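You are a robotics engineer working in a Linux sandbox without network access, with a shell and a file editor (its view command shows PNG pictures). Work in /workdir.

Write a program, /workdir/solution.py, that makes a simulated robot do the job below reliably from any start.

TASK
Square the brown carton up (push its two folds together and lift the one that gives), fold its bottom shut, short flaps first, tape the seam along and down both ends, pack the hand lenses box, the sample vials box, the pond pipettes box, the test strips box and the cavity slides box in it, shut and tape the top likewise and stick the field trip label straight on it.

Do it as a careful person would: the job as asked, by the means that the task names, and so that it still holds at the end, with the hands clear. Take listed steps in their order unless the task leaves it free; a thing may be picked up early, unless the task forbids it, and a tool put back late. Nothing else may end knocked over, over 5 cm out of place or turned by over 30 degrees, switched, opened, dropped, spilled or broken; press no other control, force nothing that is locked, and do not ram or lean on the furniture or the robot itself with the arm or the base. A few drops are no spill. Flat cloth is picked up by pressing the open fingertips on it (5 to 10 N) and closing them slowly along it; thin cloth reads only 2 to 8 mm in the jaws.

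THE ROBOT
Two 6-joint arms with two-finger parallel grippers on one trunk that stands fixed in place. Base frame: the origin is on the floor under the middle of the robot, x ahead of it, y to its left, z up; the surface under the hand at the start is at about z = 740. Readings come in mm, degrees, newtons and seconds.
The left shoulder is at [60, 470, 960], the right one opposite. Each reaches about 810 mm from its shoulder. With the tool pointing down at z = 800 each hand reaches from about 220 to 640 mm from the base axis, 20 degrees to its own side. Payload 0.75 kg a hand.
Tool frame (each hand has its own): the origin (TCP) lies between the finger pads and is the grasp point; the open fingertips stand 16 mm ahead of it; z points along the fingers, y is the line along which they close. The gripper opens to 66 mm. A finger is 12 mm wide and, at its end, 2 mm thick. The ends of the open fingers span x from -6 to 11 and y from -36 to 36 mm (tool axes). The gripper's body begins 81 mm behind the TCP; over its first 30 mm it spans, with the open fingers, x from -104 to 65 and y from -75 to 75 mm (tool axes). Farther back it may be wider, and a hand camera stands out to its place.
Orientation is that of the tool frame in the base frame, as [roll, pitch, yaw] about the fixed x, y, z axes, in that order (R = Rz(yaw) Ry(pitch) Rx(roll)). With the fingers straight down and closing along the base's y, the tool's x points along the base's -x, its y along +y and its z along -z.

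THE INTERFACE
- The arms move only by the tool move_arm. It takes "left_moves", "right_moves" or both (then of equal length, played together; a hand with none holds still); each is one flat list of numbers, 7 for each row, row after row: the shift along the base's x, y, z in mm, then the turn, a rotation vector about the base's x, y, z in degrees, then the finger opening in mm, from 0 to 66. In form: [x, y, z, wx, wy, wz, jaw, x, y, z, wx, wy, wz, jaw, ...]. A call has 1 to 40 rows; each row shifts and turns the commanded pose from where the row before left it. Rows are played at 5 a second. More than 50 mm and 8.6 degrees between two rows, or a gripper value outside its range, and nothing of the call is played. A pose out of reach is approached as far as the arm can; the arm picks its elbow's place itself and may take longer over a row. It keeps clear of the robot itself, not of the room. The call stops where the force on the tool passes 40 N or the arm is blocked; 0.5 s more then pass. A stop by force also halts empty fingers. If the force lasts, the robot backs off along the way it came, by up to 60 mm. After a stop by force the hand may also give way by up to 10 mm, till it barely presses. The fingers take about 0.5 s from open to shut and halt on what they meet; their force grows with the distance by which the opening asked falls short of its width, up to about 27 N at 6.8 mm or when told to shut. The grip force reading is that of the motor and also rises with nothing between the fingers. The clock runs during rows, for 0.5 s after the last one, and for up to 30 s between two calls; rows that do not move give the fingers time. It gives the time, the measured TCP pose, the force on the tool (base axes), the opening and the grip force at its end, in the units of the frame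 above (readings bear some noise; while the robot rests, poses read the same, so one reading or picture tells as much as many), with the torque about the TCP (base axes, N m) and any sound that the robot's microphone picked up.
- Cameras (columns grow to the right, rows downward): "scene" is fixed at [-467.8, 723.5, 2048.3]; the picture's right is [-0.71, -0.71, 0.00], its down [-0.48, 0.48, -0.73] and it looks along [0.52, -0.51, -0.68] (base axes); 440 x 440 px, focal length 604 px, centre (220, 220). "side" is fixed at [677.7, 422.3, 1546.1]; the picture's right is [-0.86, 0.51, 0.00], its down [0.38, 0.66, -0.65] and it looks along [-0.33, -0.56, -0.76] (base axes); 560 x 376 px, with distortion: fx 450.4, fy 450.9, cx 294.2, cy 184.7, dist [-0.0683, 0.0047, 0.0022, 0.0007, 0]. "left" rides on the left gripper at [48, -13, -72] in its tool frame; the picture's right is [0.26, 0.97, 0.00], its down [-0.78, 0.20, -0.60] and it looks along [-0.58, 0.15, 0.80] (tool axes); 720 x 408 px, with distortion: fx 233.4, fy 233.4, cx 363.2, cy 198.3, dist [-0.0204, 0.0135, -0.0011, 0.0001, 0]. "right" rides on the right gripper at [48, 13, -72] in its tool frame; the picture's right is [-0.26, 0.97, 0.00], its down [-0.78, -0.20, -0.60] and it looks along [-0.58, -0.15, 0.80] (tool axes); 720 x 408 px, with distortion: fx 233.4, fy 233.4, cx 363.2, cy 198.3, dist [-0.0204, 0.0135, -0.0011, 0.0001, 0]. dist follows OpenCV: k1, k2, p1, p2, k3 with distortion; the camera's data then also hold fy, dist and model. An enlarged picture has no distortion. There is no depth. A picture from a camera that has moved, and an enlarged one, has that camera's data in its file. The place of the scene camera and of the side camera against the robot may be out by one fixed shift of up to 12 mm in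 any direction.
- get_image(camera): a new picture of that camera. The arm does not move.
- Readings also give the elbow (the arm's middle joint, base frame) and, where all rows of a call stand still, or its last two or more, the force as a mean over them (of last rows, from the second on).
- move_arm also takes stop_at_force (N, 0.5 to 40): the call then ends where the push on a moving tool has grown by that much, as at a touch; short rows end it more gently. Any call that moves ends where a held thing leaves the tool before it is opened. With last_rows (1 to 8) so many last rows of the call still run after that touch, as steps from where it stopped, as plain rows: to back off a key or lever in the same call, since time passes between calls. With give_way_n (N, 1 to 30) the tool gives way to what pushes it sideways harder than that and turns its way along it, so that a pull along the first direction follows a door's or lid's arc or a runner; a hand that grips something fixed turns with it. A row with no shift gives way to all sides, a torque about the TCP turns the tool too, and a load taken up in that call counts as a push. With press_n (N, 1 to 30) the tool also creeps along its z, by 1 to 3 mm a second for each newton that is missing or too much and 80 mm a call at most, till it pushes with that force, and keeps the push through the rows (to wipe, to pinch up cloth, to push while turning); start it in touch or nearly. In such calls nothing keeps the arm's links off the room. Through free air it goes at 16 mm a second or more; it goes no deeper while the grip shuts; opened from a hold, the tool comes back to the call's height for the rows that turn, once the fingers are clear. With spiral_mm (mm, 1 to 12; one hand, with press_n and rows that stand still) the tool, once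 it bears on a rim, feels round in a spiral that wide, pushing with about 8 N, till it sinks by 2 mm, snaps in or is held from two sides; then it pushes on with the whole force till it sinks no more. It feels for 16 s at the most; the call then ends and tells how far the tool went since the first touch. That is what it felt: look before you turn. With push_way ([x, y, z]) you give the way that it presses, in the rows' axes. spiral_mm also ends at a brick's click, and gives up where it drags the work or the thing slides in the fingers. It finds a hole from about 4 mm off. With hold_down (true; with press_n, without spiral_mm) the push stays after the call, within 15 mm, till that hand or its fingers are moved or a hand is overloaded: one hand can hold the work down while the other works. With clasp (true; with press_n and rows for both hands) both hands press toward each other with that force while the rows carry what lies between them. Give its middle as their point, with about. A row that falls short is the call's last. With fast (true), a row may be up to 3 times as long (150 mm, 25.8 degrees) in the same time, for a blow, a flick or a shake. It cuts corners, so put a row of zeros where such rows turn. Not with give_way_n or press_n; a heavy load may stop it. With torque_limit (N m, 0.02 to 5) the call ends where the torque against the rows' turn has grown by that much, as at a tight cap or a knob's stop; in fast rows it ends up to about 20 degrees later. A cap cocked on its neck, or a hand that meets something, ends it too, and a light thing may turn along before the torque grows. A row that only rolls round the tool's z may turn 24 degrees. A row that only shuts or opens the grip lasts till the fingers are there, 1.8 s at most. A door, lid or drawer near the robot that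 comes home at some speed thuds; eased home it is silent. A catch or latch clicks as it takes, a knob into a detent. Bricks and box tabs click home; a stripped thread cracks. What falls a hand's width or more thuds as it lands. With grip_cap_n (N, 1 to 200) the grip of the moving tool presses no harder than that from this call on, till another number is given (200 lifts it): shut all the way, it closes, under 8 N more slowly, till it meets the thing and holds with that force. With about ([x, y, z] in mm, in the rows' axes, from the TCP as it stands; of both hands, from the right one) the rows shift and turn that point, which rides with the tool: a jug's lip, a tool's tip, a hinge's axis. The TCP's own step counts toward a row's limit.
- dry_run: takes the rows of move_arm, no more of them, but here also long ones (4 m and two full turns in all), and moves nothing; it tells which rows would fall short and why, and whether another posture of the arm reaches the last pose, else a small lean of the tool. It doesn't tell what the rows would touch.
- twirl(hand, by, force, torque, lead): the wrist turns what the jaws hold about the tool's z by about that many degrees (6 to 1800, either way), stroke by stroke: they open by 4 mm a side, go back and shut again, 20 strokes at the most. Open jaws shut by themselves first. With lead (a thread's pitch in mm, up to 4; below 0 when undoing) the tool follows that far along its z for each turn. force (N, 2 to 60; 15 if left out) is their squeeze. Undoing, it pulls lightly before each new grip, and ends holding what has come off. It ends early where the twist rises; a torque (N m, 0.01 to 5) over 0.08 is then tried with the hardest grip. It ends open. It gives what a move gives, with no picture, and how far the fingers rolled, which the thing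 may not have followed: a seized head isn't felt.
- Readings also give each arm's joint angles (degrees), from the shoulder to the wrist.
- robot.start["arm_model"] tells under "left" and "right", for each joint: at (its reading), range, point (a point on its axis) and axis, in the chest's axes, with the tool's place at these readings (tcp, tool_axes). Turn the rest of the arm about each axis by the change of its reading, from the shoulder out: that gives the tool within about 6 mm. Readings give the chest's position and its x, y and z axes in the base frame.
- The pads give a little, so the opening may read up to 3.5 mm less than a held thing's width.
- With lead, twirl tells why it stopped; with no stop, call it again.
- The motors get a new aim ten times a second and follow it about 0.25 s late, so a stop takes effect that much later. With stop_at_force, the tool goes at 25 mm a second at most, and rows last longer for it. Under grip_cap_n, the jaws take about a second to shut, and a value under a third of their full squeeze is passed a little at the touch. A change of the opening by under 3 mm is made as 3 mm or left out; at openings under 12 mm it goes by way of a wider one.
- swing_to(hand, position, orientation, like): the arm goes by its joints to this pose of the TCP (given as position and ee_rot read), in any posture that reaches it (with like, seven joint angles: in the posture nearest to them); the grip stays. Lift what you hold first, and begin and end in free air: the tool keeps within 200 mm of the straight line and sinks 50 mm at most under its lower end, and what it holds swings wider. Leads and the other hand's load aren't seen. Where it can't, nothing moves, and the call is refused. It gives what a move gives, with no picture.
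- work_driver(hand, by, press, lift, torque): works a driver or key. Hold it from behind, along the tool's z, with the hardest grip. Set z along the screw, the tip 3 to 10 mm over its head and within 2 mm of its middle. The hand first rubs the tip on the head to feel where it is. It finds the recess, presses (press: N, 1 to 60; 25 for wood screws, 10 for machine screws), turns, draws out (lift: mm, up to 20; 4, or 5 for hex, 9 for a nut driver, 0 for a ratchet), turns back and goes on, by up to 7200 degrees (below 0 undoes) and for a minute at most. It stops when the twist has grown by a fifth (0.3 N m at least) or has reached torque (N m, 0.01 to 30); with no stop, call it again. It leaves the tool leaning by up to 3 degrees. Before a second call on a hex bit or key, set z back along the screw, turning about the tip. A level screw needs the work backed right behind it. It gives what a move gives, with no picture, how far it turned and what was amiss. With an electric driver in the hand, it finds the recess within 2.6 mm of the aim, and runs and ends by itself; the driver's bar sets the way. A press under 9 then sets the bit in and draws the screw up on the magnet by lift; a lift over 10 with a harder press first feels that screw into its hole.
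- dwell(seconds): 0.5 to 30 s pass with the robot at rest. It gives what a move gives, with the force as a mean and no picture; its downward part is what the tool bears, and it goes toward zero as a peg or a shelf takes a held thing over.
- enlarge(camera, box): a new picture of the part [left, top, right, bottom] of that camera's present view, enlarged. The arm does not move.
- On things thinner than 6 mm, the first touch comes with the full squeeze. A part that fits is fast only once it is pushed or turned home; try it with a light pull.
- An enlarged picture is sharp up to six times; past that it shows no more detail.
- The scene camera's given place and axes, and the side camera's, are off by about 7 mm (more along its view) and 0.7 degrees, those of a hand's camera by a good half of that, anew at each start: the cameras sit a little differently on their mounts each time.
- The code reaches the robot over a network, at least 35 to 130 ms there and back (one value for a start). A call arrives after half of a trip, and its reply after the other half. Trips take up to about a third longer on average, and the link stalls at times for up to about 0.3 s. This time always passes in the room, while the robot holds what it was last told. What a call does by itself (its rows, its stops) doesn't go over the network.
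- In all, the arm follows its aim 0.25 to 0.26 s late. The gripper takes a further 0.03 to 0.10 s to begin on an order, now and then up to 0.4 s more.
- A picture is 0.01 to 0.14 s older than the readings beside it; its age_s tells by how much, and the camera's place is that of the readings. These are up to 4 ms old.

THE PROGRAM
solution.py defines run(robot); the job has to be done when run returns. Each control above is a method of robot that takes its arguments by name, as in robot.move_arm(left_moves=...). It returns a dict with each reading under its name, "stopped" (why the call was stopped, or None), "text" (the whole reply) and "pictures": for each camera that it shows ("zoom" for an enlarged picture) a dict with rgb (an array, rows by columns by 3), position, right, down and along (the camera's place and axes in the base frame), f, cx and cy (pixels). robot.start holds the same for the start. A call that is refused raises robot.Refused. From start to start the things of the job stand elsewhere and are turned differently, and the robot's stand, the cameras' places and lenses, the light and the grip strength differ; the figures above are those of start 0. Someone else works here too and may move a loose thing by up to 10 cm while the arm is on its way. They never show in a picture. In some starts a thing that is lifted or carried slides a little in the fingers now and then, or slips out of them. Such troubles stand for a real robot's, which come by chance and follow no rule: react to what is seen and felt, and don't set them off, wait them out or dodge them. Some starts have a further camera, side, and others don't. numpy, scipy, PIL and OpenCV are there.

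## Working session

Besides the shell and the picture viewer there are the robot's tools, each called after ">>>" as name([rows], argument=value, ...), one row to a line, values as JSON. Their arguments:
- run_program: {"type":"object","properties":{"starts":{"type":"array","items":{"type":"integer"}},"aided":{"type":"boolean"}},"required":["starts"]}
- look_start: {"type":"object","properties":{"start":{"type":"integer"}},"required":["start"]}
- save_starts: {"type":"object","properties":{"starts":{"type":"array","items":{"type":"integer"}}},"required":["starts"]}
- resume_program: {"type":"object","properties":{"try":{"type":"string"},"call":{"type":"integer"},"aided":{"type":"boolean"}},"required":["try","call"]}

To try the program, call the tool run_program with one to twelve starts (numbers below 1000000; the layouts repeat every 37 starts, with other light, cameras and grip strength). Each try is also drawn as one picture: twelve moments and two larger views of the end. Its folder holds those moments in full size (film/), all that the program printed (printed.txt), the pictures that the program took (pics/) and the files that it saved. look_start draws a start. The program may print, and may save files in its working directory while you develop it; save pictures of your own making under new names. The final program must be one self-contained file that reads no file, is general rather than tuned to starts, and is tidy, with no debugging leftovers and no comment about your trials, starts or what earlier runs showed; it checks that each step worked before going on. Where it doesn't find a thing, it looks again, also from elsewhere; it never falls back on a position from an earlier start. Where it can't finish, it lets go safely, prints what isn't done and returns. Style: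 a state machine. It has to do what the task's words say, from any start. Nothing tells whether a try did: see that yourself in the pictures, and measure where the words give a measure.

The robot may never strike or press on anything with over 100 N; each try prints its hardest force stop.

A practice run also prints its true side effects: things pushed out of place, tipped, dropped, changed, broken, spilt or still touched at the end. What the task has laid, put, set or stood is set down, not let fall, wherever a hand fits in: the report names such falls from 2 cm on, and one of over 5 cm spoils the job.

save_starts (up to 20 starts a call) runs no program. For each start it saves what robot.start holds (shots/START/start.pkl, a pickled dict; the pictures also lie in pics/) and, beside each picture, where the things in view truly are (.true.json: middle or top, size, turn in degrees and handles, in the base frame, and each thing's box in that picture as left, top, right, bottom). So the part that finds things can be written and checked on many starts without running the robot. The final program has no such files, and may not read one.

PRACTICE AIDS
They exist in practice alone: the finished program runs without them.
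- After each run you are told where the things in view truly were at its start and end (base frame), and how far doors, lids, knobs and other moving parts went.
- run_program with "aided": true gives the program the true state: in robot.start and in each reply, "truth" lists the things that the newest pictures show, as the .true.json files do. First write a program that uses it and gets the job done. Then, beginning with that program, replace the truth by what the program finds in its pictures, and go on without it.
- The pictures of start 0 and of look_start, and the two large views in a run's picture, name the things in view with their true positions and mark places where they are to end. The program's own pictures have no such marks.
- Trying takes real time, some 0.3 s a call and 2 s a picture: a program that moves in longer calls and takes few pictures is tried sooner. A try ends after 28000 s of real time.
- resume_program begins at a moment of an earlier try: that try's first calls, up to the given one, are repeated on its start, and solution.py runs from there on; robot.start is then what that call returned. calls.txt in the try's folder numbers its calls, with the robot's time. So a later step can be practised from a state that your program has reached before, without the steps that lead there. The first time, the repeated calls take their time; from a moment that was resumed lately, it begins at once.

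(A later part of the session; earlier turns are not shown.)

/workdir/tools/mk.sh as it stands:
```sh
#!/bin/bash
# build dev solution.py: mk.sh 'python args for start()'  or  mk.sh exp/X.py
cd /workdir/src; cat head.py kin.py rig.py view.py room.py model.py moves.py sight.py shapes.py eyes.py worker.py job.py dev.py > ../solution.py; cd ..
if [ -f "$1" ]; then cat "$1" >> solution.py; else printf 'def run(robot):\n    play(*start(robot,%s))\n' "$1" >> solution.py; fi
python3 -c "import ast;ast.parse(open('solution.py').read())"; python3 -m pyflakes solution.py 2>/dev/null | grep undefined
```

```bash
cd /workdir && sed -n 285,525p src/job.py
```

```text
        for grab, held in box_grips(BOXES[name], packing):
            if free(T @ grab, 3):
                for place in places:
                    if (place @ held)[0, 0] < 0 if packing else free(place @ held, 6):
                        return grab, held, place
        return None

    def holds_box(self, hand, name):
        return abs(self.rig.arms[hand].width - BOXES[name][1] + 1) < 5

    def check_held(self, hand):
        name = self.carried[hand][0]
        if not self.holds_box(hand, name):
            raise Trouble(f"the {name} box has left the jaws")

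    def take_box(self, hand, name, grab, held):
        rig, size, before = self.rig, BOXES[name], self.boxes[name]
        self.begin(hand, [shifted(before @ grab, 60 * Z), before @ grab], OPEN)
        self.busy.add(hand)
        self.find_box(name)
        distance, turn = gap(before, self.boxes[name])
        if distance > 14 or turn > 10:
            raise Trouble(f"the {name} box is not where it was")
        pick = self.boxes[name] @ grab
        rig.move(**{hand: shifted(pick, 22 * Z)}, step=20)
        rig.settle(hand, tries=1, within=2.0)
        peek_box(self, hand, name, pick)  # dev
        rig.move(**{hand: pick}, step=10, hold=1)
        rig.settle(hand, tries=1, within=4.0)
        log("   pick", name, rig.arms[hand].pose[:3, 3] - pick[:3, 3])  # dev
        peek_box(self, hand, name, pick)  # dev
        if rig.arms[hand].pose[2, 3] > pick[2, 3] + 9:
            raise Trouble(f"the fingers have landed on the {name} box")
        rig.grip(hand, SHUT, rows=6, grip_cap_n=BOX_GRIP_N)
        if not self.holds_box(hand, name):
            raise Trouble(f"the {name} box is not in the jaws")
        self.carried[hand], self.load[hand] = (name, held), apply(inverse(held), skin(-size / 2, size / 2))
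        rig.move(**{hand: [shifted(pick, 12 * Z), shifted(pick, 60 * Z)]}, step=15, hold=1)
        self.check_held(hand)

    def set_box(self, hand, place, over=60.0):
        """Sets the carried box down at a place, coming from so high over it."""
        rig, (name, held) = self.rig, self.carried[hand]
        self.begin(hand, [shifted(place @ held, over * Z), place @ held], without=[name])
        self.check_held(hand)
        seen = self.eyes.box_in_hand(hand, name, held)
        if seen is not None and np.any(np.array(gap(seen, held)) > (4, 6)):
            held = seen
            self.carried[hand] = name, held
        put = place @ held
        rig.move(**{hand: [shifted(put, over * Z), shifted(put, 40 * Z)]}, step=20, hold=1)
        rig.settle(hand, tries=1, within=1.5)
        rig.move(**{hand: put}, step=8, hold=1)
        if rig.arms[hand].pose[2, 3] > put[2, 3] + 3:
            rig.settle(hand, tries=1)
        log("   put", name, rig.arms[hand].pose[:3, 3] - put[:3, 3])  # dev
        if rig.arms[hand].pose[2, 3] > put[2, 3] + 9:
            raise Trouble(f"something is in the way of the {name} box")
        rig.grip(hand, min(BOXES[name][1] + 8, OPEN), grip_cap_n=FULL_GRIP_N)
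        self.boxes[name] = place
        del self.carried[hand], self.load[hand]
        rig.move(**{hand: [shifted(put, 25 * Z), shifted(put, over * Z)]}, step=20)
        self.busy.discard(hand)

    def return_box(self, hand):
        """Puts the carried box back where it was taken, if it is still in the jaws."""
        arm, (name, _) = self.rig.arms[hand], self.carried[hand]
        with contextlib.suppress(Trouble):
            self.rig.move(**{hand: shifted(arm.goal, Z * np.clip(TABLE + 170 - arm.goal[2, 3], 10, 130))}, step=15)
        arm.restart()
        if self.holds_box(hand, name):
            self.set_box(hand, self.boxes[name])
        else:
            del self.carried[hand], self.load[hand]

    def remoteness(self, name):
        return np.linalg.norm(self.boxes[name][:2, 3] - SHOULDER["left"][:2])

    def nearest_first(self):
        return sorted(self.boxes, key=self.remoteness)

    def free_places(self, name, rows=range(190, 431, 40)):
        """Places for a box on the left, clear of the other things."""
        size, others = BOXES[name], self.things(name)[1:]
        spots = [vec(x, y, TABLE + size[2] / 2) for y in rows for x in np.arange(self.edge + 65, 521, 40)]
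        places = [pose(rot(Z, bearing("left", at) + turn), at) for turn in (0, 60, 120) for at in spots]
        top = skin(-size / 2 + size[2] * Z, size / 2)
        return [T @ pose(rot(Z, turn)) for T in places if clearance(apply(T, top), others) > 35 for turn in (0, 180)]

    def turn_box(self, name):
        """Pushes one end of a box that no grip reaches, so that it comes to point at the left arm."""
        T, size, others = self.boxes[name], BOXES[name], self.things(name)
        for way in box_pushes(T, size):
            if best_posture("left", way)[1] > 0 and min(clearance(apply(P, hand_skin(SHUT)), others) for P in way) > 2:
                self.park("right")
                self.begin("left", way, SHUT)
                self.rig.move(left=way[1:], step=8)
                self.find_box(name)
                return True
        return False

    def shift_box(self, name, places):
        """Carries a box to one of the places, if need be by way of another one or after turning it."""
        ways = [("left", places), ("right", places), ("left", self.free_places(name)),
                ("right", self.free_places(name, range(110, 0, -30)))]
        for _ in range(4):
            plans = ((way, self.plan_carry(way[0], name, self.boxes[name], way[1])) for way in ways)
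            (hand, goals), plan = next((found for found in plans if found[1]), (ways[0], None))
            if plan:
                grab, held, place = plan
                self.park(OTHER[hand])
                self.take_box(hand, name, grab, held)
                self.set_box(hand, place)
                self.find_box(name)
                if goals is places:
                    return
            elif not self.turn_box(name):
                break
        raise Trouble(f"no hand gets at the {name} box")

    def clear(self, zone, but=None):
        """Moves the boxes that lie in a zone to free places."""
        for name in self.nearest_first():
            if name != but and clearance(apply(self.boxes[name], skin(-BOXES[name] / 2, BOXES[name] / 2)), [zone]) < 0:
                self.shift_box(name, self.free_places(name))

    def pack_boxes(self):
        """Packs one box; the left hand first brings it to where the right one can take it upright."""
        name = next((name for name in BOXES if name in self.boxes), None)
        if name is None:
            self.park(*HANDS)
            return "fold_short_flaps"

        def plan(T):
            places = [packed(self.carton.rim, name) @ pose(rot(Z, turn)) for turn in (0, 180)]
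            return self.plan_carry("right", name, T, places, packing=True)

        if not plan(self.boxes[name]):
            relay = vec(max(self.edge + 42, 270), 70, TABLE + BOXES[name][2] / 2)
            self.clear(block(pose(None, relay), (-58, -70, -30), (58, 70, 30)), but=name)
            spots = [pose(rot(Z, yaw), relay + (x, y, 0)) for x, y in ((0, 0), (0, -8), (0, 10), (-10, 0)) for yaw in (85, 110, 60)]
            self.shift_box(name, [T @ pose(rot(Z, turn)) for T in spots if plan(T) for turn in (0, 180)])
        if not plan(self.boxes[name]):
            raise Trouble(f"the right hand cannot take the {name} box")
        grab, held, place = plan(self.boxes[name])
        self.park("left")
        self.take_box("right", name, grab, held)
        place = inverse(self.carton.rim) @ place
        self.set_box("right", self.confirm_carton() @ place, 125.0)
        self.measure_carton()
        if not self.eyes.box_shows(name, self.boxes[name]):
            raise Trouble(f"the {name} box does not show in the carton")
        self.packed[name] = self.boxes.pop(name)
        self.done.add(f"pack the {name} box")
        peek(self)  # dev
        return "pack_boxes"

    # Shutting the upper end

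    def fold_short_flaps(self):
        """Folds both short flaps in, and leaves the right fingers standing between their edges to hold them."""
        rig, flaps = self.rig, self.carton.upper
        left, right = flaps["left"], flaps["right"]
        w, shares = np.interp(flaps["far"], [-45, 0], [33, 19]), np.linspace(0, 1, 10)

        def arcs(B):
            return ([on_left_flap(B, a, force=np.interp(a - left, [0, 20], [0, 5])) for a in left + shares * (93 - left)],
                    [on_right_flap(B, a, w, force=np.interp(a - right, [0, 20], [0, 4.5])) for a in right + shares * (93 - right)])

        B = self.carton.rim
        lefts, rights = arcs(B)
        self.begin("left", [on_left_flap(B, left, 45)] + lefts, 30.0)
        self.begin("right", [shifted(on_right_flap(B, right, w, 14), 50 * Z)] + rights + [wedge(B, OPEN / 2, -36, w=w)], OPEN)
        B = self.confirm_carton()
        lefts, rights = arcs(B)
        rig.move(left=on_left_flap(B, left, 6), right=on_right_flap(B, right, w, 6), step=15, hold=1)
        rig.settle(*HANDS)
        rig.move(left=lefts, right=rights, step=9, hold=1)
        self.carton = self.carton.folded(left=63, right=63)
        B = self.measure_carton(self.carton.folded(left=100, right=100))
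        rig.move(right=[wedge(B, u, z, -5 * Z, w) for u, z in ((42, -16), (31, -24), (31, -35))], step=5, hold=1)
        depth = apply(inverse(B) @ rig.right.pose, FINGERTIP)[2]
        log("   tip", apply(inverse(B) @ rig.right.pose, FINGERTIP))  # dev
        if depth > -22:
            raise Trouble("the short flaps do not go down")
        B = self.measure_carton()
        rig.move(right=wedge(B, OPEN / 2, -31, -4 * Z, w), step=4, hold=1)
        rig.move(left=[on_left_flap(B, 85, 10), shifted(on_left_flap(B, 60, 50), 40 * Z)], step=15)
        self.measure_carton()
        self.busy.add("right")
        return "fold_near_flap"

    def pinch_long_flap(self, hand, angle):
        B = self.carton.rim
        self.begin(hand, [on_long_flap(hand, B, angle, 150, 65)] + [on_long_flap(hand, B, a) for a in (angle, 30, 78)], 44.0)
        self.rig.move(**{hand: [on_long_flap(hand, B, angle, 125), on_long_flap(hand, B, angle)]}, step=20, hold=1)
        self.rig.settle(hand, tries=1, within=1.5)
        width = self.rig.grip(hand, SHUT, grip_cap_n=FULL_GRIP_N)
        log("   pinch", hand, width)  # dev
        if width < 1:
            raise Trouble("the long flap is not in the jaws")

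    def fold_near_flap(self):
        """Folds the near long flap over the short ones: by its edge while the carton is light, else by a push."""
        rig, B, near = self.rig, self.carton.rim, self.carton.upper["near"]
        w, wedged = np.interp(self.carton.upper["far"], [-45, 0], [36, 24]), "right" in self.busy
        if self.carton.end == "bottom":
            self.pinch_long_flap("left", near)
            arc = [on_long_flap("left", B, a) for a in np.linspace(near, 78, 8)[1:]]
        else:
            arc = [on_near_flap(B, a, force=np.interp(a - near, [0, 20], [0, 4.5])) for a in np.linspace(near, 90, 11)]
            self.begin("left", [shifted(on_near_flap(B, near, 22), 60 * Z)] + arc, SHUT)
            rig.move(left=on_near_flap(B, near, 14), step=20)
        if wedged:
            rig.move(right=wedge(B, OPEN / 2, -29, -4 * Z, w, 12), step=4, turn=2)
        rig.move(left=arc, step=8, hold=1)
        self.carton = self.carton.folded(near=78, left=88, right=88)
        peek(self)  # dev
        if wedged:
            rig.move(right=wedge(B, OPEN / 2, -20, w=w), jaw={"right": 54}, step=3)
            rig.move(right=wedge(B, OPEN / 2, 100, w=w))
        self.busy.clear()
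        self.measure_carton(flaps=25.0)
        if min(self.carton.upper[side] for side in ("left", "right")) < 72 or self.carton.upper["near"] < 50:
            raise Trouble("the near flap does not lie over the short ones")
        return "fold_far_flap"

    def fold_far_flap(self):
        rig, B, far = self.rig, self.carton.rim, self.carton.upper["far"]
        self.pinch_long_flap("right", far)
        rig.move(right=[on_long_flap("right", B, a) for a in np.linspace(far, 78, 11)[1:]], step=10, hold=1)
        if self.carton.end == "bottom":
            rig.move(left=[on_long_flap("left", B, a) for a in (68, 58, 48)], step=10)
            rig.grip("left", 24)
            rig.move(left=[on_long_flap("left", B, 48, 130), shifted(on_long_flap("left", B, 48, 150), 40 * Z)], step=20)
        else:
            rig.move(left=shifted(rig.left.pose, 70 * Z), step=15)
        self.carton = self.carton.folded(near=45, far=45)
        self.begin("left", [holding_down(B, 12, z) for z in (75, 0)], SHUT)
        rig.move(left=holding_down(B, 12, 12, -4 * Z), step=10)
```

```bash
cd /workdir && tools/mk.sh "'098_start24',232,halt=0,trace=2,stop='put_gun_back'" && cat src/dev.py && cat src/eyes.py
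```

```text
(no output)
```

```bash
cd /workdir && cat src/dev.py && cat src/eyes.py
```

```text
import os,pickle,time,json,sys
np.set_printoptions(precision=1,suppress=True,linewidth=220)
LOG=open('log.txt','w',buffering=1); DEV={}
def log(*a,**k): print(*[round(float(x),2) if isinstance(x,(float,np.floating)) else x for x in a],file=LOG,**k)
def things(r):
    t=r['truth']
    if isinstance(t,dict): t=t['things']
    return {x['name'].replace('brown carton ',''):x for x in t}
class DevRig(Rig):
    quiet=True
    def __init__(s,robot):
        robot.start.setdefault('pictures',{}); super().__init__(robot); s.n=0; s.truth=things(robot.start) if robot.start.get('truth') else {}; s.fresh={}; s.reply={}
    def call(s,name,**k):
        s.n+=1; r=super().call(name,**k); s.reply=r
        if name=='move_arm': s.fresh={}
        if r.get('truth'): s.truth.update(things(r)); s.fresh.update(things(r))
        if name=='move_arm':
            hs=[h for h in HANDS if h+'_moves' in k]
            extra=[f'{a}={v}' for a,v in r.items() if not (a=='heard' and DEV.get('trace')) and not a.startswith(('left_','right_','chest','text','time_s','pictures','stopped','truth')) and 'joints allow' not in a and 'stops so far' not in a]
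            if not s.quiet or r['stopped'] or extra: log(s.n,'t%.0f'%r['time_s'],*[f"{h[0]} p{a.pose[:3,3]} e{a.pose[:3,3]-a.goal[:3,3]} F{a.force.round()} w{a.width}" for h in hs for a in [s.arms[h]]],r['stopped'] or '',*extra)
        return r
def flat(v): return {k:x for k,x in v.__dict__.items() if k!='paints'}
def asview(d):
    v=View.__new__(View); v.__dict__.update(cast=np.zeros(2),doubt=.8 if d.get("hand") else 1.5); v.__dict__.update(d); v.paints={}; return v
def ascarton(d):
    if d is None: return None
    c=Carton.__new__(Carton); c.__dict__.update(d); return c
def true_carton(T,guess):
    from scipy.optimize import least_squares
    fl={e:[T.get(f'{k} {e} flap',{}).get('now',a) for k,a in zip(SIDES,guess.flaps[e])] for e in ('bottom','top')}
    op=[T[k+' wall']['now'] if k!='back' else 180-T[k+' wall']['now'] for k in SIDES[1:] if k+' wall' in T]
    c=guess.but(opening=np.mean(op) if op else guess.opening,**fl)
    def miss(p):
        r=[]
        for k,(W,lo,hi) in c.but(x=p[0],y=p[1],yaw=p[2]).panels().items():
            n='brown carton' if k=='front' else k+' wall' if isinstance(k,str) else f'{k[0]} {k[1]} flap'
            if n in T: r.append(apply(W,(np.array(lo)+hi)/2)-T[n]['centre'])
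        return np.ravel(r)
    if len(miss([0,0,0]))<6: return None,0
    f=least_squares(miss,[c.x,c.y,c.yaw]); return c.but(x=f.x[0],y=f.x[1],yaw=f.x[2]),np.abs(f.fun).max()
class DevEyes(Eyes):
    gauge=np.eye(4)
    def look(s,camera,point=None,size=0.):
        v=super().look(camera,point,size)
        if v: v.n=s.rig.n; v.cam=camera; pickle.dump(flat(v),open(f'pics/v{v.n:04d}.pkl','wb'))
        return v
    def T(s):
        G=s.gauge; out={}
        for k,t in s.rig.fresh.items():
            t=dict(t); out[k]=t
            if 'centre' in t: t['centre']=apply(G,t['centre'])
            if 'yaw' in t: t['yaw']+=yaw_of(G)
            if 'handles' in t: t['handles']=apply(G,t['handles'])
        return out
    def q(s,kind,*a):
        f=s.last; pickle.dump((kind,a,[v.n for v in s.seen],s.T()),open(f'pics/q{s.rig.n:04d}_{len(os.listdir("pics"))}.pkl','wb'))
        return f'#{s.rig.n} '+''.join(v.cam[:2] if not v.hand else v.cam[0].upper() for v in s.seen[-6:])+f' {f.hits} {f.share:.2f} d{f.doubts[:3].max():.1f}'
    def carton(s,guess,**k):
        c=super().carton(guess,**k); tag=s.q('carton',dict(guess.__dict__),k); t,res=true_carton(s.T(),c or guess); F=lambda c:np.round(list(c.upper.values())).astype(int)
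        log('   C',tag,*([c.stance[:2],vec(c.x,c.y,c.yaw,c.opening),F(c)] if c else ['NONE']),*(['| err',vec(c.x-t.x,c.y-t.y,c.yaw-t.yaw,c.opening-t.opening),F(t)] if c and t else ['| true',vec(t.x,t.y,t.yaw,t.opening),F(t)] if t else []),'res %.0f'%res if res>5 else '')
        return c
    def lv(s,name,T,tag,per):
        t=s.T().get(name) or (s.rig.truth.get(name) if s.gauge is DevEyes.gauge else None)
        if t and T is not None: s.pairs=getattr(s,'pairs',[])+[(vec(*t['centre']),T[:3,3])]
        log('   '+name[:12],tag,'NONE' if T is None else vec(*T[:3,3],yaw_of(T)),*(['| err',vec(*(T[:3,3]-t['centre']),wrap(yaw_of(T)-t['yaw'],per)),'tilt %s'%t['tilt'] if t.get('tilt') else ''] if t and T is not None else ['| true',t['centre'],t['yaw'],t.get('tilt')] if t else []))
        return T
    def box(s,name,guess,hiding):
        T=super().box(name,guess,hiding); return s.lv(name+' box',T,s.q('box',name,guess,hiding),180)
    def level_thing(s,kind,guess):
        T=super().level_thing(kind,guess); return s.lv({'gun':'red tape gun','label':'field trip label'}[kind],T,s.q(kind,guess),360)
    def calibrate_fixed(s,parts,points):
        if getattr(s,'pairs',None):
            a,b=(np.array(x)[:,:2] for x in zip(*s.pairs)); A,B=a-a.mean(0),b-b.mean(0); R=rot(Z,np.degrees(np.arctan2((A[:,0]*B[:,1]-A[:,1]*B[:,0]).sum(),(A*B).sum())))
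            s.gauge=pose(R,np.append(b.mean(0)-R[:2,:2]@a.mean(0),0)); log('   gauge',yaw_of(s.gauge),apply(s.gauge,(350,-160,0))-(350,-160,0))
        pickle.dump((parts,points),open('pics/parts.pkl','wb')); super().calibrate_fixed(parts,points)
    def true_gun(s):
        t=s.T().get('red tape gun')
        if not t: return None
        I=inverse(s.rig.right.pose); c=apply(I,t['centre']); d=c-apply(I,t['handles'][0])
        sw=np.degrees(np.arctan2(d[0],d[2])); p=np.degrees(np.arcsin(d[1]/np.linalg.norm(d)))-10.4
        return sw,p,pose(gun_in_hand(sw,p)[:3,:3],c)
    def gun_in_hand(s,guess,unsure=False):
        n=super().gun_in_hand(guess,unsure); tag=s.q('hang',guess,unsure,s.rig.right.pose); t=s.true_gun()
        log('   hang',tag,n,*(['| true',vec(*t[:2]),'roller err',apply(gun_in_hand(*n),GUN_ROLLER)-apply(t[2],GUN_ROLLER)] if t and n is not None else [])); return n
    def box_in_hand(s,hand,name,held):
        H=super().box_in_hand(hand,name,held); tag=s.q('held',hand,name,held,s.rig.arms[hand].pose); t=s.T().get(name+' box'); P=s.rig.arms[hand].pose
        log('   held',tag,'NONE' if H is None else vec(*apply(held@inverse(H),(0,0,0)),*rotvec((held@inverse(H))[:3,:3])),*(['| true',apply(held@inverse(P),t['centre']),t.get('tilt')] if t else [])); return H
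    def label_in_hand(s,hand,pinch):
        H=super().label_in_hand(hand,pinch); log('   label held',s.q('lheld',hand,pinch,s.rig.arms[hand].pose),s.last.numbers); return H
    def label_at(s,L):
        T=super().label_at(L); return s.lv('field trip label',T,s.q('lat',L),360)
    def bare_places(s,c):
        s.q('tape',dict(c.__dict__)); return super().bare_places(c)
def side(job,P,size):
    e=job.eyes; return next(filter(None,(e.look(c,np.array(P,float),size) for c in ('side','scene') if c in e.lenses)),None)
def peek(job,size=400,always=False):
    if (DEV.get('peek') or always) and job.carton:
        side(job,job.carton.pose[:3,3]+30*Z,size); T=job.eyes.T(); ab=lambda k:''.join(w[0].upper() if w!='bottom' else 'b' for w in k.split()[:2]).replace('T','t').replace('W','w')
        log('   PEEK',job.rig.n,' '.join(f"{ab(k)}={v['now']:.0f}" for k,v in sorted(T.items()) if 'now' in v),*[f"{k[:4]}{apply(inverse(job.carton.rim),T[k+' box']['centre'])}t{T[k+' box']['tilt']}" for k in job.packed if k+' box' in T])
def trace_gun(job,stop,B):
    if DEV.get('trace'):
        a=job.rig.right; side(job,apply(a.pose,(20,0,140)),330); t=job.eyes.true_gun(); I=inverse(B)
        log('   roll',job.rig.n,tuple(round(float(x),1) for x in stop),'w',a.width,'e',I[:3,:3]@(apply(a.pose@job.hold,GUN_ROLLER)-apply(a.goal@job.hold,GUN_ROLLER)),'own',apply(I@a.pose@job.hold,GUN_ROLLER),*(['true',vec(*t[:2]),apply(I@a.pose@t[2],GUN_ROLLER)] if t else []),*job.rig.sounds[DEV.get('heard',0):]); DEV['heard']=len(job.rig.sounds)
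def peek_box(job,hand,name,pick):
    if DEV.get('box'):
        a=job.rig.arms[hand]; job.eyes.look(hand); side(job,pick[:3,3],120); t=job.eyes.T().get(name+' box',{})
        log('   BOX',job.rig.n,'w',a.width,'e',a.pose[:3,3]-pick[:3,3],'F',a.force,'q',a.joints,*(['in tool',apply(inverse(a.pose),t['centre']),t['yaw'],t['tilt']] if t else []))
def peek_label(job,hand):
    if DEV.get('label',1):
        a=job.rig.arms[hand]; side(job,apply(a.pose,(0,0,40)),230); t=job.eyes.T().get('field trip label',{})
        log('   LABEL',job.rig.n,'w',a.width,'tip',apply(a.pose,FINGERTIP),'e',a.pose[:3,3]-a.goal[:3,3],*([t['centre'],'yaw %.0f'%t['yaw'],'tilt',t['tilt'],t['foot_top_z']] if t else []),*job.rig.sounds); job.rig.sounds.clear()
class Stop(BaseException): pass
def failed(job,state,trouble):
    log('!! TROUBLE',state,job.rig.n,trouble); peek(job,560,True)
    if DEV.get('halt') is not None and sum(job.tries.values())>=DEV['halt']: raise Stop
def mark(job,state):
    g,e=job.rig,job.eyes; log('==',state,g.n,'t%.0f'%g.reply.get('time_s',0))
    if g.n==DEV.get('loaded'): return
    pickle.dump(dict(arms={h:dict(a.__dict__) for h,a in g.arms.items()},n=g.n,truth=g.truth,state=state,job={k:v for k,v in job.__dict__.items() if k not in('rig','eyes','carton')},carton=job.carton and dict(job.carton.__dict__),
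        eyes=dict(casts=e.casts,fixes=e.fixes,gauge=e.gauge),lenses={c:{**flat(v),'rgb':None} for c,v in e.lenses.items()}),open(f'state_{g.n}.pkl','wb'))
    if state==DEV.get('stop'): raise Stop
def start(robot,run=None,n=None,state=None,quiet=True,**dev):
    DEV.update(dev); os.makedirs('pics',exist_ok=True); g=DevRig(robot); g.quiet=quiet; e=DevEyes(g); job=Job(g,e)
    if run:
        d=pickle.load(open(f'/workdir/runs/{run}/state_{n}.pkl','rb')); g.n=DEV['loaded']=n; g.truth=d['truth']
        for h in HANDS: g.arms[h].__dict__.update(d['arms'][h])
        job.__dict__.update(d['job']); job.carton=ascarton(d['carton']); e.__dict__.update(d['eyes']); e.lenses={c:asview(v) for c,v in d['lenses'].items()}; state=state or d['state']
    return job,state or 'survey'
def play(job,state):
    try: job.run(state)
    except Stop: pass


ANYWHERE = {"carton": ((150, -450), (640, 100)), "box": ((170, -420), (760, 480)),
            "gun": ((220, -780), (620, -330)), "label": ((400, -300), (800, 200))}


def round_about(point, reach=150):
    return np.asarray(point[:2]) - reach, np.asarray(point[:2]) + reach


class Eyes:
    """Finds the things in the pictures that were last taken. A finder gives None for what does not show."""

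    def __init__(self, rig):
        self.rig, self.seen, self.casts, self.fixes = rig, [], {}, {}
        self.lenses = {camera: View(picture, rig.arms.get(camera)) for camera, picture in rig.robot.start["pictures"].items()}

    def look(self, camera, point=None, size=0.0):
        """A new picture: all of it, or a ball of this size round a point, enlarged. None if that is out of sight."""
        lens, box = self.lenses[camera], None
        if camera in HANDS:
            arm = self.rig.arms[camera]
            lens.read_joints = arm.read_joints
            lens.correct(arm.offsets, arm.mount)
        if point is not None:
            middle, radius = lens.project(point), max(size / 2 * lens.f / np.linalg.norm(point - lens.eye), 30)
            box = np.clip([*(middle - radius), *(middle + radius)], 0, (lens.width, lens.height) * 2)
            if min(box[2:] - box[:2]) < min(radius * 0.6, 100):
                return None
        view = self.rig.look(camera, None if camera in HANDS and (point is None or radius > 90) else box)
        view.cast, view.place = self.casts.get(camera, view.cast), self.fixes.get(camera, HERE) @ view.place
        return view

    def glance(self, point, size, keep=False):
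        """New pictures of a ball from all cameras whose places are known."""
        views = [self.look(camera, point, size) for camera in (*HANDS, *self.fixes)]
        self.seen = self.seen * keep + [view for view in views if view]

    def calibrate_hands(self):
        misses = calibrate(self.rig, self.seen)
        log("   cal", len(misses), np.median(misses), np.mean(misses < 1))  # dev
        if np.mean(misses < 1.0) < 0.6:
            raise Trouble("the hand cameras' pictures do not agree")
        for hand in HANDS:
            self.casts[hand] = colour_cast([view for view in self.seen if view.hand == hand])
        for view in self.seen:
            view.cast, view.paints = self.casts[view.hand], {}

    def calibrate_fixed(self, parts, points):
        """Finds the true places of the fixed cameras from known things, which lie round these points."""
        for camera, lens in self.lenses.items():
            views = [] if camera in HANDS else [view for point in points for view in [self.look(camera, point, 560)] if view]
            if not views:
                continue
            self.casts[camera] = colour_cast(views)
            for view in views:
                view.cast, view.doubt = self.casts[camera], 0.1

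            def error(numbers):
                return pose(from_rotvec(numbers[:3] / 20), lens.eye + numbers[3:]) @ pose(None, -lens.eye)

            def shape(numbers):
                return [(name, moved(own, error(numbers)), moved(hiding, error(numbers))) for name, own, hiding in parts]

            fit = Fit(views, shape, np.zeros(6), (14, 14, 14, 10, 10, 10), 55.0)
            log("   fixed", camera, fit.numbers, fit.hits, round(fit.share, 2), fit.doubts)  # dev
            if fit.hits > 150 and fit.share > 0.4:
                self.fixes[camera] = inverse(error(fit.numbers))

    def mat(self, carton):
        at, _ = search(self.seen, [("mat", MAT, MAT_TOP, 1.0)], [0], (100, -600), (760, 300))
        fit = fit_level(self.seen, [("mat", MAT_TOP, [])], level(*at, MAT - 0.5), (30, 30, 1, 0.3), 30, panel_blocks(carton))
        log("   mat", fit.numbers, fit.hits, round(fit.share, 2), fit.doubts)  # dev
        return fit.pose if fit.hits > 60 and fit.doubts[0] < 3 else None

    def first_good(self, fits, hits, share, doubt):
        """The first of these fits that has met enough of its outline to be sure of its place."""
        for fit in fits:
            self.last = fit  # dev
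            if fit.hits >= hits and fit.share >= share and fit.doubts[:3].max() <= doubt:
                return fit
        return None

    def carton(self, guess, anywhere=False, opening=4.0, flaps=8.0, doubt=1.6):
        """The carton near the guess; opening and flaps tell by how many degrees those may be out."""
        flaps *= guess.stance != "lying"
        how = dict(opening=opening * (guess.opening > 10 or opening > 10), flaps=np.full(4, flaps))

        def refined(fit):
            other = likeliest_flaps(self.seen, fit.carton) if flaps > 20 else fit.carton
            return fit if other is fit.carton else max(fit, fit_carton(self.seen, other, **how), key=lambda fit: fit.score)

        def fits():
            if not anywhere:
                yield refined(fit_carton(self.seen, guess, **how))
            yaws = np.arange(-150, -29, 5) if anywhere else guess.yaw + np.arange(-40, 41, 5)
            region = ANYWHERE["carton"] if anywhere else round_about((guess.x, guess.y))
            yield refined(fit_carton(self.seen, search_carton(self.seen, guess, *region, yaws), 32.0, **how))

        fit = self.first_good(fits(), 40, 0.55, doubt)
        return fit and fit.carton

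    def box(self, name, guess, hiding):
        def fits():
            if guess is not None:
                yield fit_box(self.seen, name, guess, hiding, trust=3.0)
                yield fit_box(self.seen, name, search_box(self.seen, name, *round_about(guess[:2, 3]), hiding), hiding)
            yield fit_box(self.seen, name, search_box(self.seen, name, *ANYWHERE["box"], hiding), hiding)

        fit = self.first_good(fits(), 25, 0.55, 2.5)
        return fit and fit.pose

    def level_thing(self, kind, guess):
        """The gun or the label as it lies."""
        looks, seek, spread = {"gun": (GUN_LOOKS, search_gun, 1.0), "label": (LABEL_LOOKS, search_label, 1.5)}[kind]

        def fits():
            if guess is not None:
                yield fit_level(self.seen, looks, guess, (20, 20, 15, spread))
            yield fit_level(self.seen, looks, seek(self.seen, *ANYWHERE[kind]), (20, 20, 15, spread))

        fit = self.first_good(fits(), 40, 0.4, 2.0)
        return fit and (level(*fit.numbers) if kind == "label" else fit.pose)

    def gun_in_hand(self, guess, unsure=False):
        """The numbers of how the gun hangs in the right jaws."""
        tool = self.rig.right.pose
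        self.glance(apply(tool, (20, 0, 100)), 380)
        starts = [np.add(guess, (by, 0, 0, 0, 0)) for by in ((0, -10, 10, -22) if unsure else (0,))]
        spread = (12, 4, 2, 6, 3) if unsure else (3, 4, 1, 3, 1.5)
        fits = [fit_gun_in_hand(self.seen, tool, start, spread, 20.0 if unsure else 12.0) for start in starts]
        fit = self.first_good(sorted(fits, key=lambda fit: -fit.hits), 40, 0.35, 2.5)
        return fit and fit.numbers

    def box_in_hand(self, hand, name, held):
        """The tool's pose in the frame of the box that it holds."""
        view = self.look(hand)
        self.seen = [view]
        fit = self.first_good([fit_box_in_hand(self.seen, name, view.tool @ inverse(held))], 15, 0.5, 6.0)
        return fit and inverse(fit.pose) @ view.tool

    def label_in_hand(self, hand, pinch):
        """The tool's pose in the frame of the label that it holds."""
        tool = self.rig.arms[hand].pose
        fit = self.first_good([fit_label_in_hand([view for view in self.seen if view.hand != hand], tool @ inverse(pinch))],
                              25, 0.4, 3.0)
        return fit and inverse(fit.pose) @ tool

    def label_at(self, L):
        """The label, if it lies flat near L."""
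        fit = self.first_good([fit_level(self.seen, LABEL_LOOKS, L, (12, 12, 8, 1.0))], 40, 0.5, 2.0)
        return fit and fit.pose

    def bare_places(self, carton):
        """Which parts of the seam show no tape."""
        B, end, top = carton.rim, LONG / 2 + CARD + 0.5, CARD / 2 + 0.5
        solid = [block(B, (1.5 - end, -SHORT / 2 - 3, -WALL), (end - 1.5, SHORT / 2 + 3, top - 1))]
        places = {"the left wall": [(-end, 0, z) for z in range(-27, -14, 3)],
                  "the left of the seam": [(u, 0, top) for u in range(-90, -30, 10)],
                  "the middle of the seam": [(u, 0, top) for u in range(-30, 31, 10)],
                  "the right of the seam": [(u, 0, top) for u in range(40, 91, 10)],
                  "the right wall": [(end, 0, z) for z in range(-27, -14, 3)]}
        shown = {name: max(band_shows(view, apply(B, points), B[:3, 1], solid) for view in self.seen)
                 for name, points in places.items()}
        log("   tape", *shown.values())  # dev
        return [name for name in places if shown[name] < 0.07]

    def box_shows(self, name, T):
        """Whether the top of a box is seen at T."""
        top = [(x, y, 1) for x in np.linspace(-0.8, 0.8, 9) for y in (-0.3, 0.1, 0.5, 0.8)]
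        shares = [cover([view], name, apply(T, BOXES[name] / 2 * top)) for view in self.seen]
        log("   shows", name, *[np.sum(share * weight) / max(weight.sum(), 6) for share, weight in shares])  # dev
        return any(np.sum(share * weight) > 0.4 * max(weight.sum(), 6) for share, weight in shares)
```

>>> resume_program(try="098_start24", call=232, aided=true)

```text
start 24: the program ran to its end; ended at 429 s after 89 calls; force stops 0; side effects: pond gun is still touched; picture: runs/100_start24/film.png
truly, at the start (base frame, mm): brown carton middle [365.0, -126.0, 743.0], turned -98.0 degrees; hand lenses box middle [345.0, 168.0, 756.0], turned -35.0 degrees; brown carton inside top [325.0, -121.0, 815.0], turned -98.0 degrees; sample vials box middle [367.0, 62.0, 758.0], turned 82.0 degrees; pond pipettes box middle [400.0, 298.0, 754.0], turned 165.0 degrees; test strips box middle [228.0, 116.0, 753.0], turned -122.0 degrees; cavity slides box middle [550.0, 163.0, 751.0], turned 166.0 degrees; field trip label middle [555.0, -47.0, 815.0], turned -96.0 degrees; brown carton left wall middle [370.0, -92.0, 750.0], turned to 2.0 degrees (shut 90.0, open 0.0); brown carton back wall middle [344.0, -265.0, 752.0], turned to 178.0 degrees (shut 90.0, open 0.0); brown carton front top flap middle [445.0, -138.0, 743.0], turned to 0.0 degrees (shut 90.0, open 0.0); brown carton left top flap middle [446.0, -103.0, 750.0], turned to 0.0 degrees (shut 90.0, open 0.0); brown carton back top flap middle [425.0, -277.0, 752.0], turned to 0.0 degrees (shut 90.0, open 0.0); brown carton front bottom flap middle [284.0, -114.0, 743.0], turned to 0.0 degrees (shut 90.0, open 0.0); brown carton left bottom flap middle [293.0, -80.0, 750.0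], turned to 0.0 degrees (shut 90.0, open 0.0); brown carton back bottom flap middle [264.0, -253.0, 752.0], turned to 0.0 degrees (shut 90.0, open 0.0)
truly, at the end (base frame, mm): brown carton middle [212.0, -140.0, 858.0], turned -89.0 degrees; hand lenses box middle [389.0, 197.0, 756.0], turned 142.0 degrees; brown carton inside top [284.0, -139.0, 898.0], turned -89.0 degrees; sample vials box middle [506.0, 358.0, 757.0], turned 166.0 degrees; pond pipettes box middle [400.0, 298.0, 754.0], turned 165.0 degrees; test strips box middle [266.0, 276.0, 753.0], turned 139.0 degrees; cavity slides box middle [550.0, 163.0, 751.0], turned 166.0 degrees; field trip label middle [555.0, -47.0, 815.0], turned -96.0 degrees; brown carton left bottom flap middle [283.0, -68.0, 900.0], turned to 89.9 degrees (shut 90.0, open 0.0); brown carton left wall middle [282.0, -33.0, 858.0], turned to 89.8 degrees (shut 90.0, open 0.0); red tape gun middle [280.0, -331.0, 1068.0], turned 93.0 degrees; brown carton front bottom flap middle [248.0, -140.0, 903.0], turned to 90.2 degrees (shut 90.0, open 0.0); brown carton left top flap middle [282.0, -33.0, 781.0], turned to -0.0 degrees (shut 90.0, open 0.0); brown carton back bottom flap middle [320.0, -139.0, 903.0], turned to 90.2 degrees (shut 90.0, open 0.0); brown carton back wall middle [356.0, -139.0, 858.0], turned to 90.2 degrees (shut 90.0, open 0.0); brown carton right bottom flap middle [285.0, -211.0, 900.0], turned to 89.9 degrees (shut 90.0, open 0.0)
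truly, parts that move: brown carton left wall turns from 90 (shut) to 0 (open) degrees: 2 at the start, 2 to 89.8 on the way, 89.8 at the end; brown carton back wall turns from 90 (shut) to 0 (open) degrees: 178 at the start, 90.2 to 178 on the way, 90.2 at the end; brown carton front top flap turns from 90 (shut) to 0 (open) degrees: 0 at the start, -0.5 to 0 on the way, -0.1 at the end; brown carton left top flap turns from 90 (shut) to 0 (open) degrees: 0 at the start, 0 to 0 on the way, -0 at the end; brown carton back top flap turns from 90 (shut) to 0 (open) degrees: 0 at the start, 0 to 2.4 on the way, 1.5 at the end; brown carton front bottom flap turns from 90 (shut) to 0 (open) degrees: 0 at the start, 0 to 90.3 on the way, 90.2 at the end; brown carton left bottom flap turns from 90 (shut) to 0 (open) degrees: 0 at the start, 0 to 90 on the way, 89.9 at the end; brown carton back bottom flap turns from 90 (shut) to 0 (open) degrees: 0 at the start, 0 to 90.3 on the way, 90.2 at the end
```

```bash
cd /workdir && cut -c1-170 runs/100_start24/log.txt | tail -60; python3 tools/tape.py '100_start24' 2>&1 | tail -3; cat tools/tape.py
```

```text
== tape_seam 232 t0
   hang #236 Rscsi 271 0.49 d0.5 [12.4 -0.1  0.7  2.5  7.3] | true [11.8 -0.1] roller err [0.2 2.  2.4]
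   C #240 LRscsi 309 0.76 d0.8 bo [ 280.7 -138.7  -89.1   89.6] [90 90 90 90] | err [-0.5  2.2  0.3 -0.2] [90 89 90 90] 
   roll 242 (-129.0, -46.0, 83.0) w 21.7 e [ 4.9 -1.6 -7.5] own [-130.    1.  -45.] true [11.9 -0.1] [-126.9    0.6  -42.4]
   roll 245 (-121.0, -46.0, 83.0, 6.0) w 22.6 e [-7.2 -8.1 -5.3] own [-95.1   3.1 -43.9] true [12.3  6.8] [-119.8    0.9  -43.6] rip
   roll 247 (-121.0, -40.0, 82.3, 6.0) w 22.6 e [-7.3 -8.6 -8.2] own [-95.2   2.6 -41.1] true [12.9  6.4] [-117.9   -1.9  -40.7]
   roll 249 (-121.0, -34.0, 81.6, 6.0) w 22.6 e [-7.2 -8.2 -9. ] own [-95.1   3.1 -36.2] true [12.8  6.6] [-118.9   -0.7  -35.1]
   roll 251 (-121.0, -28.0, 80.9, 6.0) w 22.6 e [-7.6 -8.6 -8.2] own [-95.5   2.6 -29.7] true [12.9  6.5] [-118.9   -1.9  -28.4] rip
   roll 253 (-121.0, -22.0, 80.1, 6.0) w 22.6 e [ -7.5 -10.3 -11.9] own [-95.5   0.9 -27.6] true [12.6  6.8] [-119.4   -1.9  -25.7]
   roll 255 (-121.0, -16.0, 79.4, 6.0) w 22.6 e [ -7.4  -9.4 -10.8] own [-95.4   1.9 -20.9] true [12.7  6.6] [-118.8   -1.9  -18.9] rip
   roll 257 (-121.0, -10.0, 78.7, 6.0) w 22.6 e [-7.  -9.  -8.6] own [-95.    2.3 -13. ] true [12.2  6.5] [-117.8    0.5  -10.2]
   roll 259 (-121.0, -4.0, 78.0, 6.0) w 22.6 e [-7.5 -9.  -8.9] own [-95.6   2.3  -7.6] true [12.8  6.7] [-118.8   -2.    -4.7]
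   roll 261 (-118.0, 8.6, 77.0, 5.0, 15.0) w 22.3 e [-3.1 -7.4 -6.1] own [-90.7   1.6   6.2] true [13.3  5.3] [-109.4   -4.4    8.5] rip
   roll 263 (-113.0, 12.6, 77.0, 4.0, 30.0) w 22.0 e [-0.  -3.  -6.5] own [-97.6   3.9   9.4] true [13.4  2.7] [-105.8   -2.3   11.3]
   roll 265 (-108.0, 16.6, 76.0, 4.0, 45.0) w 21.7 e [ 1.7 -1.7 -7.3] own [-95.5   3.9  11.8] true [13.3  1. ] [-96.8  -1.5  13.3]
   roll 267 (-102.0, 15.8, 76.0, 6.0, 70.0) w 21.7 e [ 0.9 -0.8 -3.1] own [-92.    2.6  11.9] true [13.2  1.3] [-93.9  -2.6  13.1]
   roll 269 (-94.0, 14.0, 75.0, 9.0, 85.0) w 21.7 e [-0.9  1.   1.4] own [-89.2   1.   10.9] true [13.1  0.7] [-89.5  -4.1  12.7]
   roll 271 (-86.0, 14.0, 75.0, 10.0, 90.0) w 21.7 e [-1.7  0.6  1.7] own [-85.2  -1.   10.6] true [12.8  1.4] [-88.1  -5.1  12.4]
   roll 274 (-40.0, 14.0, 58.0, 10.0, 90.0) w 21.7 e [-3.4 -0.1  5.5] own [-31.9  -1.4   9.6] true [13.2  0.5] [-30.9  -6.6  11.7] rip rip
   roll 276 (30.0, 14.0, 36.0, 9.0, 90.0) w 22.6 e [-2.7 -0.8  3.9] own [49.3 -2.6 -4. ] true [13.2  5.9] [37.  -8.  11.7] rip rip
   roll 278 (85.0, 14.0, 14.0, 8.0, 90.0) w 22.6 e [-2.9 -1.9  1.5] own [94.2 -3.5 -9.9] true [12.9  7.1] [87.9 -8.9 13.8] rip rip
   hang #284 LRscsi 283 0.50 d0.6 [13.4  5.9  1.5  0.3  6.6] | true [12.9  7.1] roller err [ 0.3 -1.6  2.8]
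   C #288 LRscsi 211 0.59 d1.3 bo [ 283.  -143.   -89.7   90.9] [90 90 90 90] | err [-0.5 -1.  -0.3  1.1] [90 90 90 90] 
   roll 291 (98.0, 14.0, 13.0, 7.0, 90.0) w 22.6 e [-1.4 -1.2  0.6] own [107.7  -2.1  -9.3] true [12.6  6.6] [101.   -1.5  12.1] rip
   roll 293 (106.0, 14.0, 12.0, 4.0, 90.0) w 21.7 e [ 1.7  0.3 -5.3] own [109.4   1.    5.5] true [12.7  1.2] [110.    2.    7.2]
   roll 295 (118.0, 9.0, 12.0, 2.5, 90.0) w 21.7 e [ 2.  -1.9 -7.2] own [119.6  -0.5   4.4] true [12.5 -0.4] [122.8   1.    0.9]
   roll 297 (127.0, 0.0, 12.0) w 21.7 e [ 1.1 -2.8 -5.6] own [124.4  -0.5   7.3] true [12.5 -0.2] [126.7   0.6   3.6]
   roll 299 (127.0, -16.0, 12.0) w 21.7 e [ 2.5 -1.5 -6.8] own [125.7   0.6 -10. ] true [12.8  0.1] [127.7   0.6 -12.4]
   roll 301 (121.0, -20.0, 14.0, 7.0, 180.0) w 22.9 e [ 4.7  2.3 -8.1] own [110.5  -2.7   1.2] true [12.8 -5.8] [121.5  -2.4 -22.5] rip
   roll 303 (121.0, -26.0, 16.0, 7.0, 180.0) w 22.9 e [ 5.   2.1 -6.5] own [109.8  -2.7  -3.1] true [12.4 -6.1] [122.2  -0.9 -27.8]
   roll 305 (121.0, -32.0, 18.0, 7.0, 180.0) w 22.6 e [ 5.5  2.6 -6. ] own [109.1  -1.9  -8.6] true [12.5 -6.1] [122.   -0.6 -32.6]
   roll 307 (121.0, -38.0, 20.0, 7.0, 180.0) w 22.6 e [ 6.   2.2 -7.3] own [108.5  -2.1 -16. ] true [12.9 -5.7] [122.1  -2.  -38.5]
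   roll 309 (121.0, -44.0, 22.0, 7.0, 180.0) w 22.6 e [ 6.8  2.9 -7.1] own [108.3  -1.1 -21.8] true [13.1 -6. ] [121.9  -1.6 -45. ] rip
   roll 311 (121.0, -50.0, 24.0, 7.0, 180.0) w 22.6 e [ 7.1  2.9 -7.2] own [107.5  -0.8 -28. ] true [12.6 -6. ] [122.4   0.7 -50.7]
   roll 313 (121.0, -52.0, 35.0, 6.0, 180.0) w 22.6 e [ 7.9  1.7 -8. ] own [103.6   1.2 -32.2] true [13.  -5.8] [121.8   2.  -51.4]
   roll 315 (121.0, -52.0, 45.0, 5.5, 180.0) w 22.6 e [ 9.7  1.5 -9.8] own [100.1   2.5 -35.4] true [12.8 -6. ] [121.9   3.3 -52.1]
   roll 317 (121.0, -54.0, 54.0, 4.5, 180.0) w 22.6 e [13.6  1.9 -8.3] own [100.7   3.  -39. ] true [12.6 -5.8] [123.9   4.9 -51.5] snap
   roll 319 (123.0, -54.0, 62.0, 4.0, 180.0) w 22.6 e [15.3  2.9 -7.8] own [102.6   3.3 -42. ] true [12.8 -5.5] [125.6   5.2 -50.9]
== put_gun_back 321 t429
    return _nx.concatenate(arrs, 0, dtype=dtype, casting=casting)
           ~~~~~~~~~~~~~~~^^^^^^^^^^^^^^^^^^^^^^^^^^^^^^^^^^^^^^^
ValueError: need at least one array to concatenate
# tape.py RUNGLOB : unrolled tape pictures (best hand views), contrast stretched -> tmp/a.png
exec(open('/workdir/tools/req.py').read().split("if __name__")[0])
ims=[]
for run,n,kind,a,e in queries(sys.argv[1],['tape']):
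    c=ascarton(a[0]); B=c.rim; end=LONG/2+CARD+.5
    ws=np.arange(-45,45.1,1.0); s_=np.arange(-end-91,end+91,1.0)
    P=np.array([[(np.clip(u,-end,end),w,CARD/2+.5-max(0,abs(u)-end)) for u in s_] for w in ws[::-1]]); Q=apply(B,P.reshape(-1,3))
    L=[v for v in e.seen if v.cam=='left'][-1]; R=[v for v in e.seen if v.cam=='right'][-1]
    im=np.where((s_<0)[None,:,None],*[sample(v.rgb,v.project(Q)).reshape(*P.shape[:2],3) for v in (L,R)]).astype(float)
    for m in (s_<-end,(s_>=-end)&(s_<0),(s_>=0)&(s_<=end),s_>end):
        k=np.median(im[[0,1,2,3,4,5,-1,-2,-3,-4,-5]][:,m],axis=(0,1)); im[:,m]=(im[:,m]/k-1)*(350 if m[0] else 200)+150
    im=np.clip(im,0,255).astype('uint8').copy(); cv2.putText(im,f'{run} {n} {c.end}',(100,12),0,.4,(0,0,0))
    for x in (91-40,len(s_)-91+40): im[-6:,x]=0
    ims.append(im)
sheet(ims,3)
```

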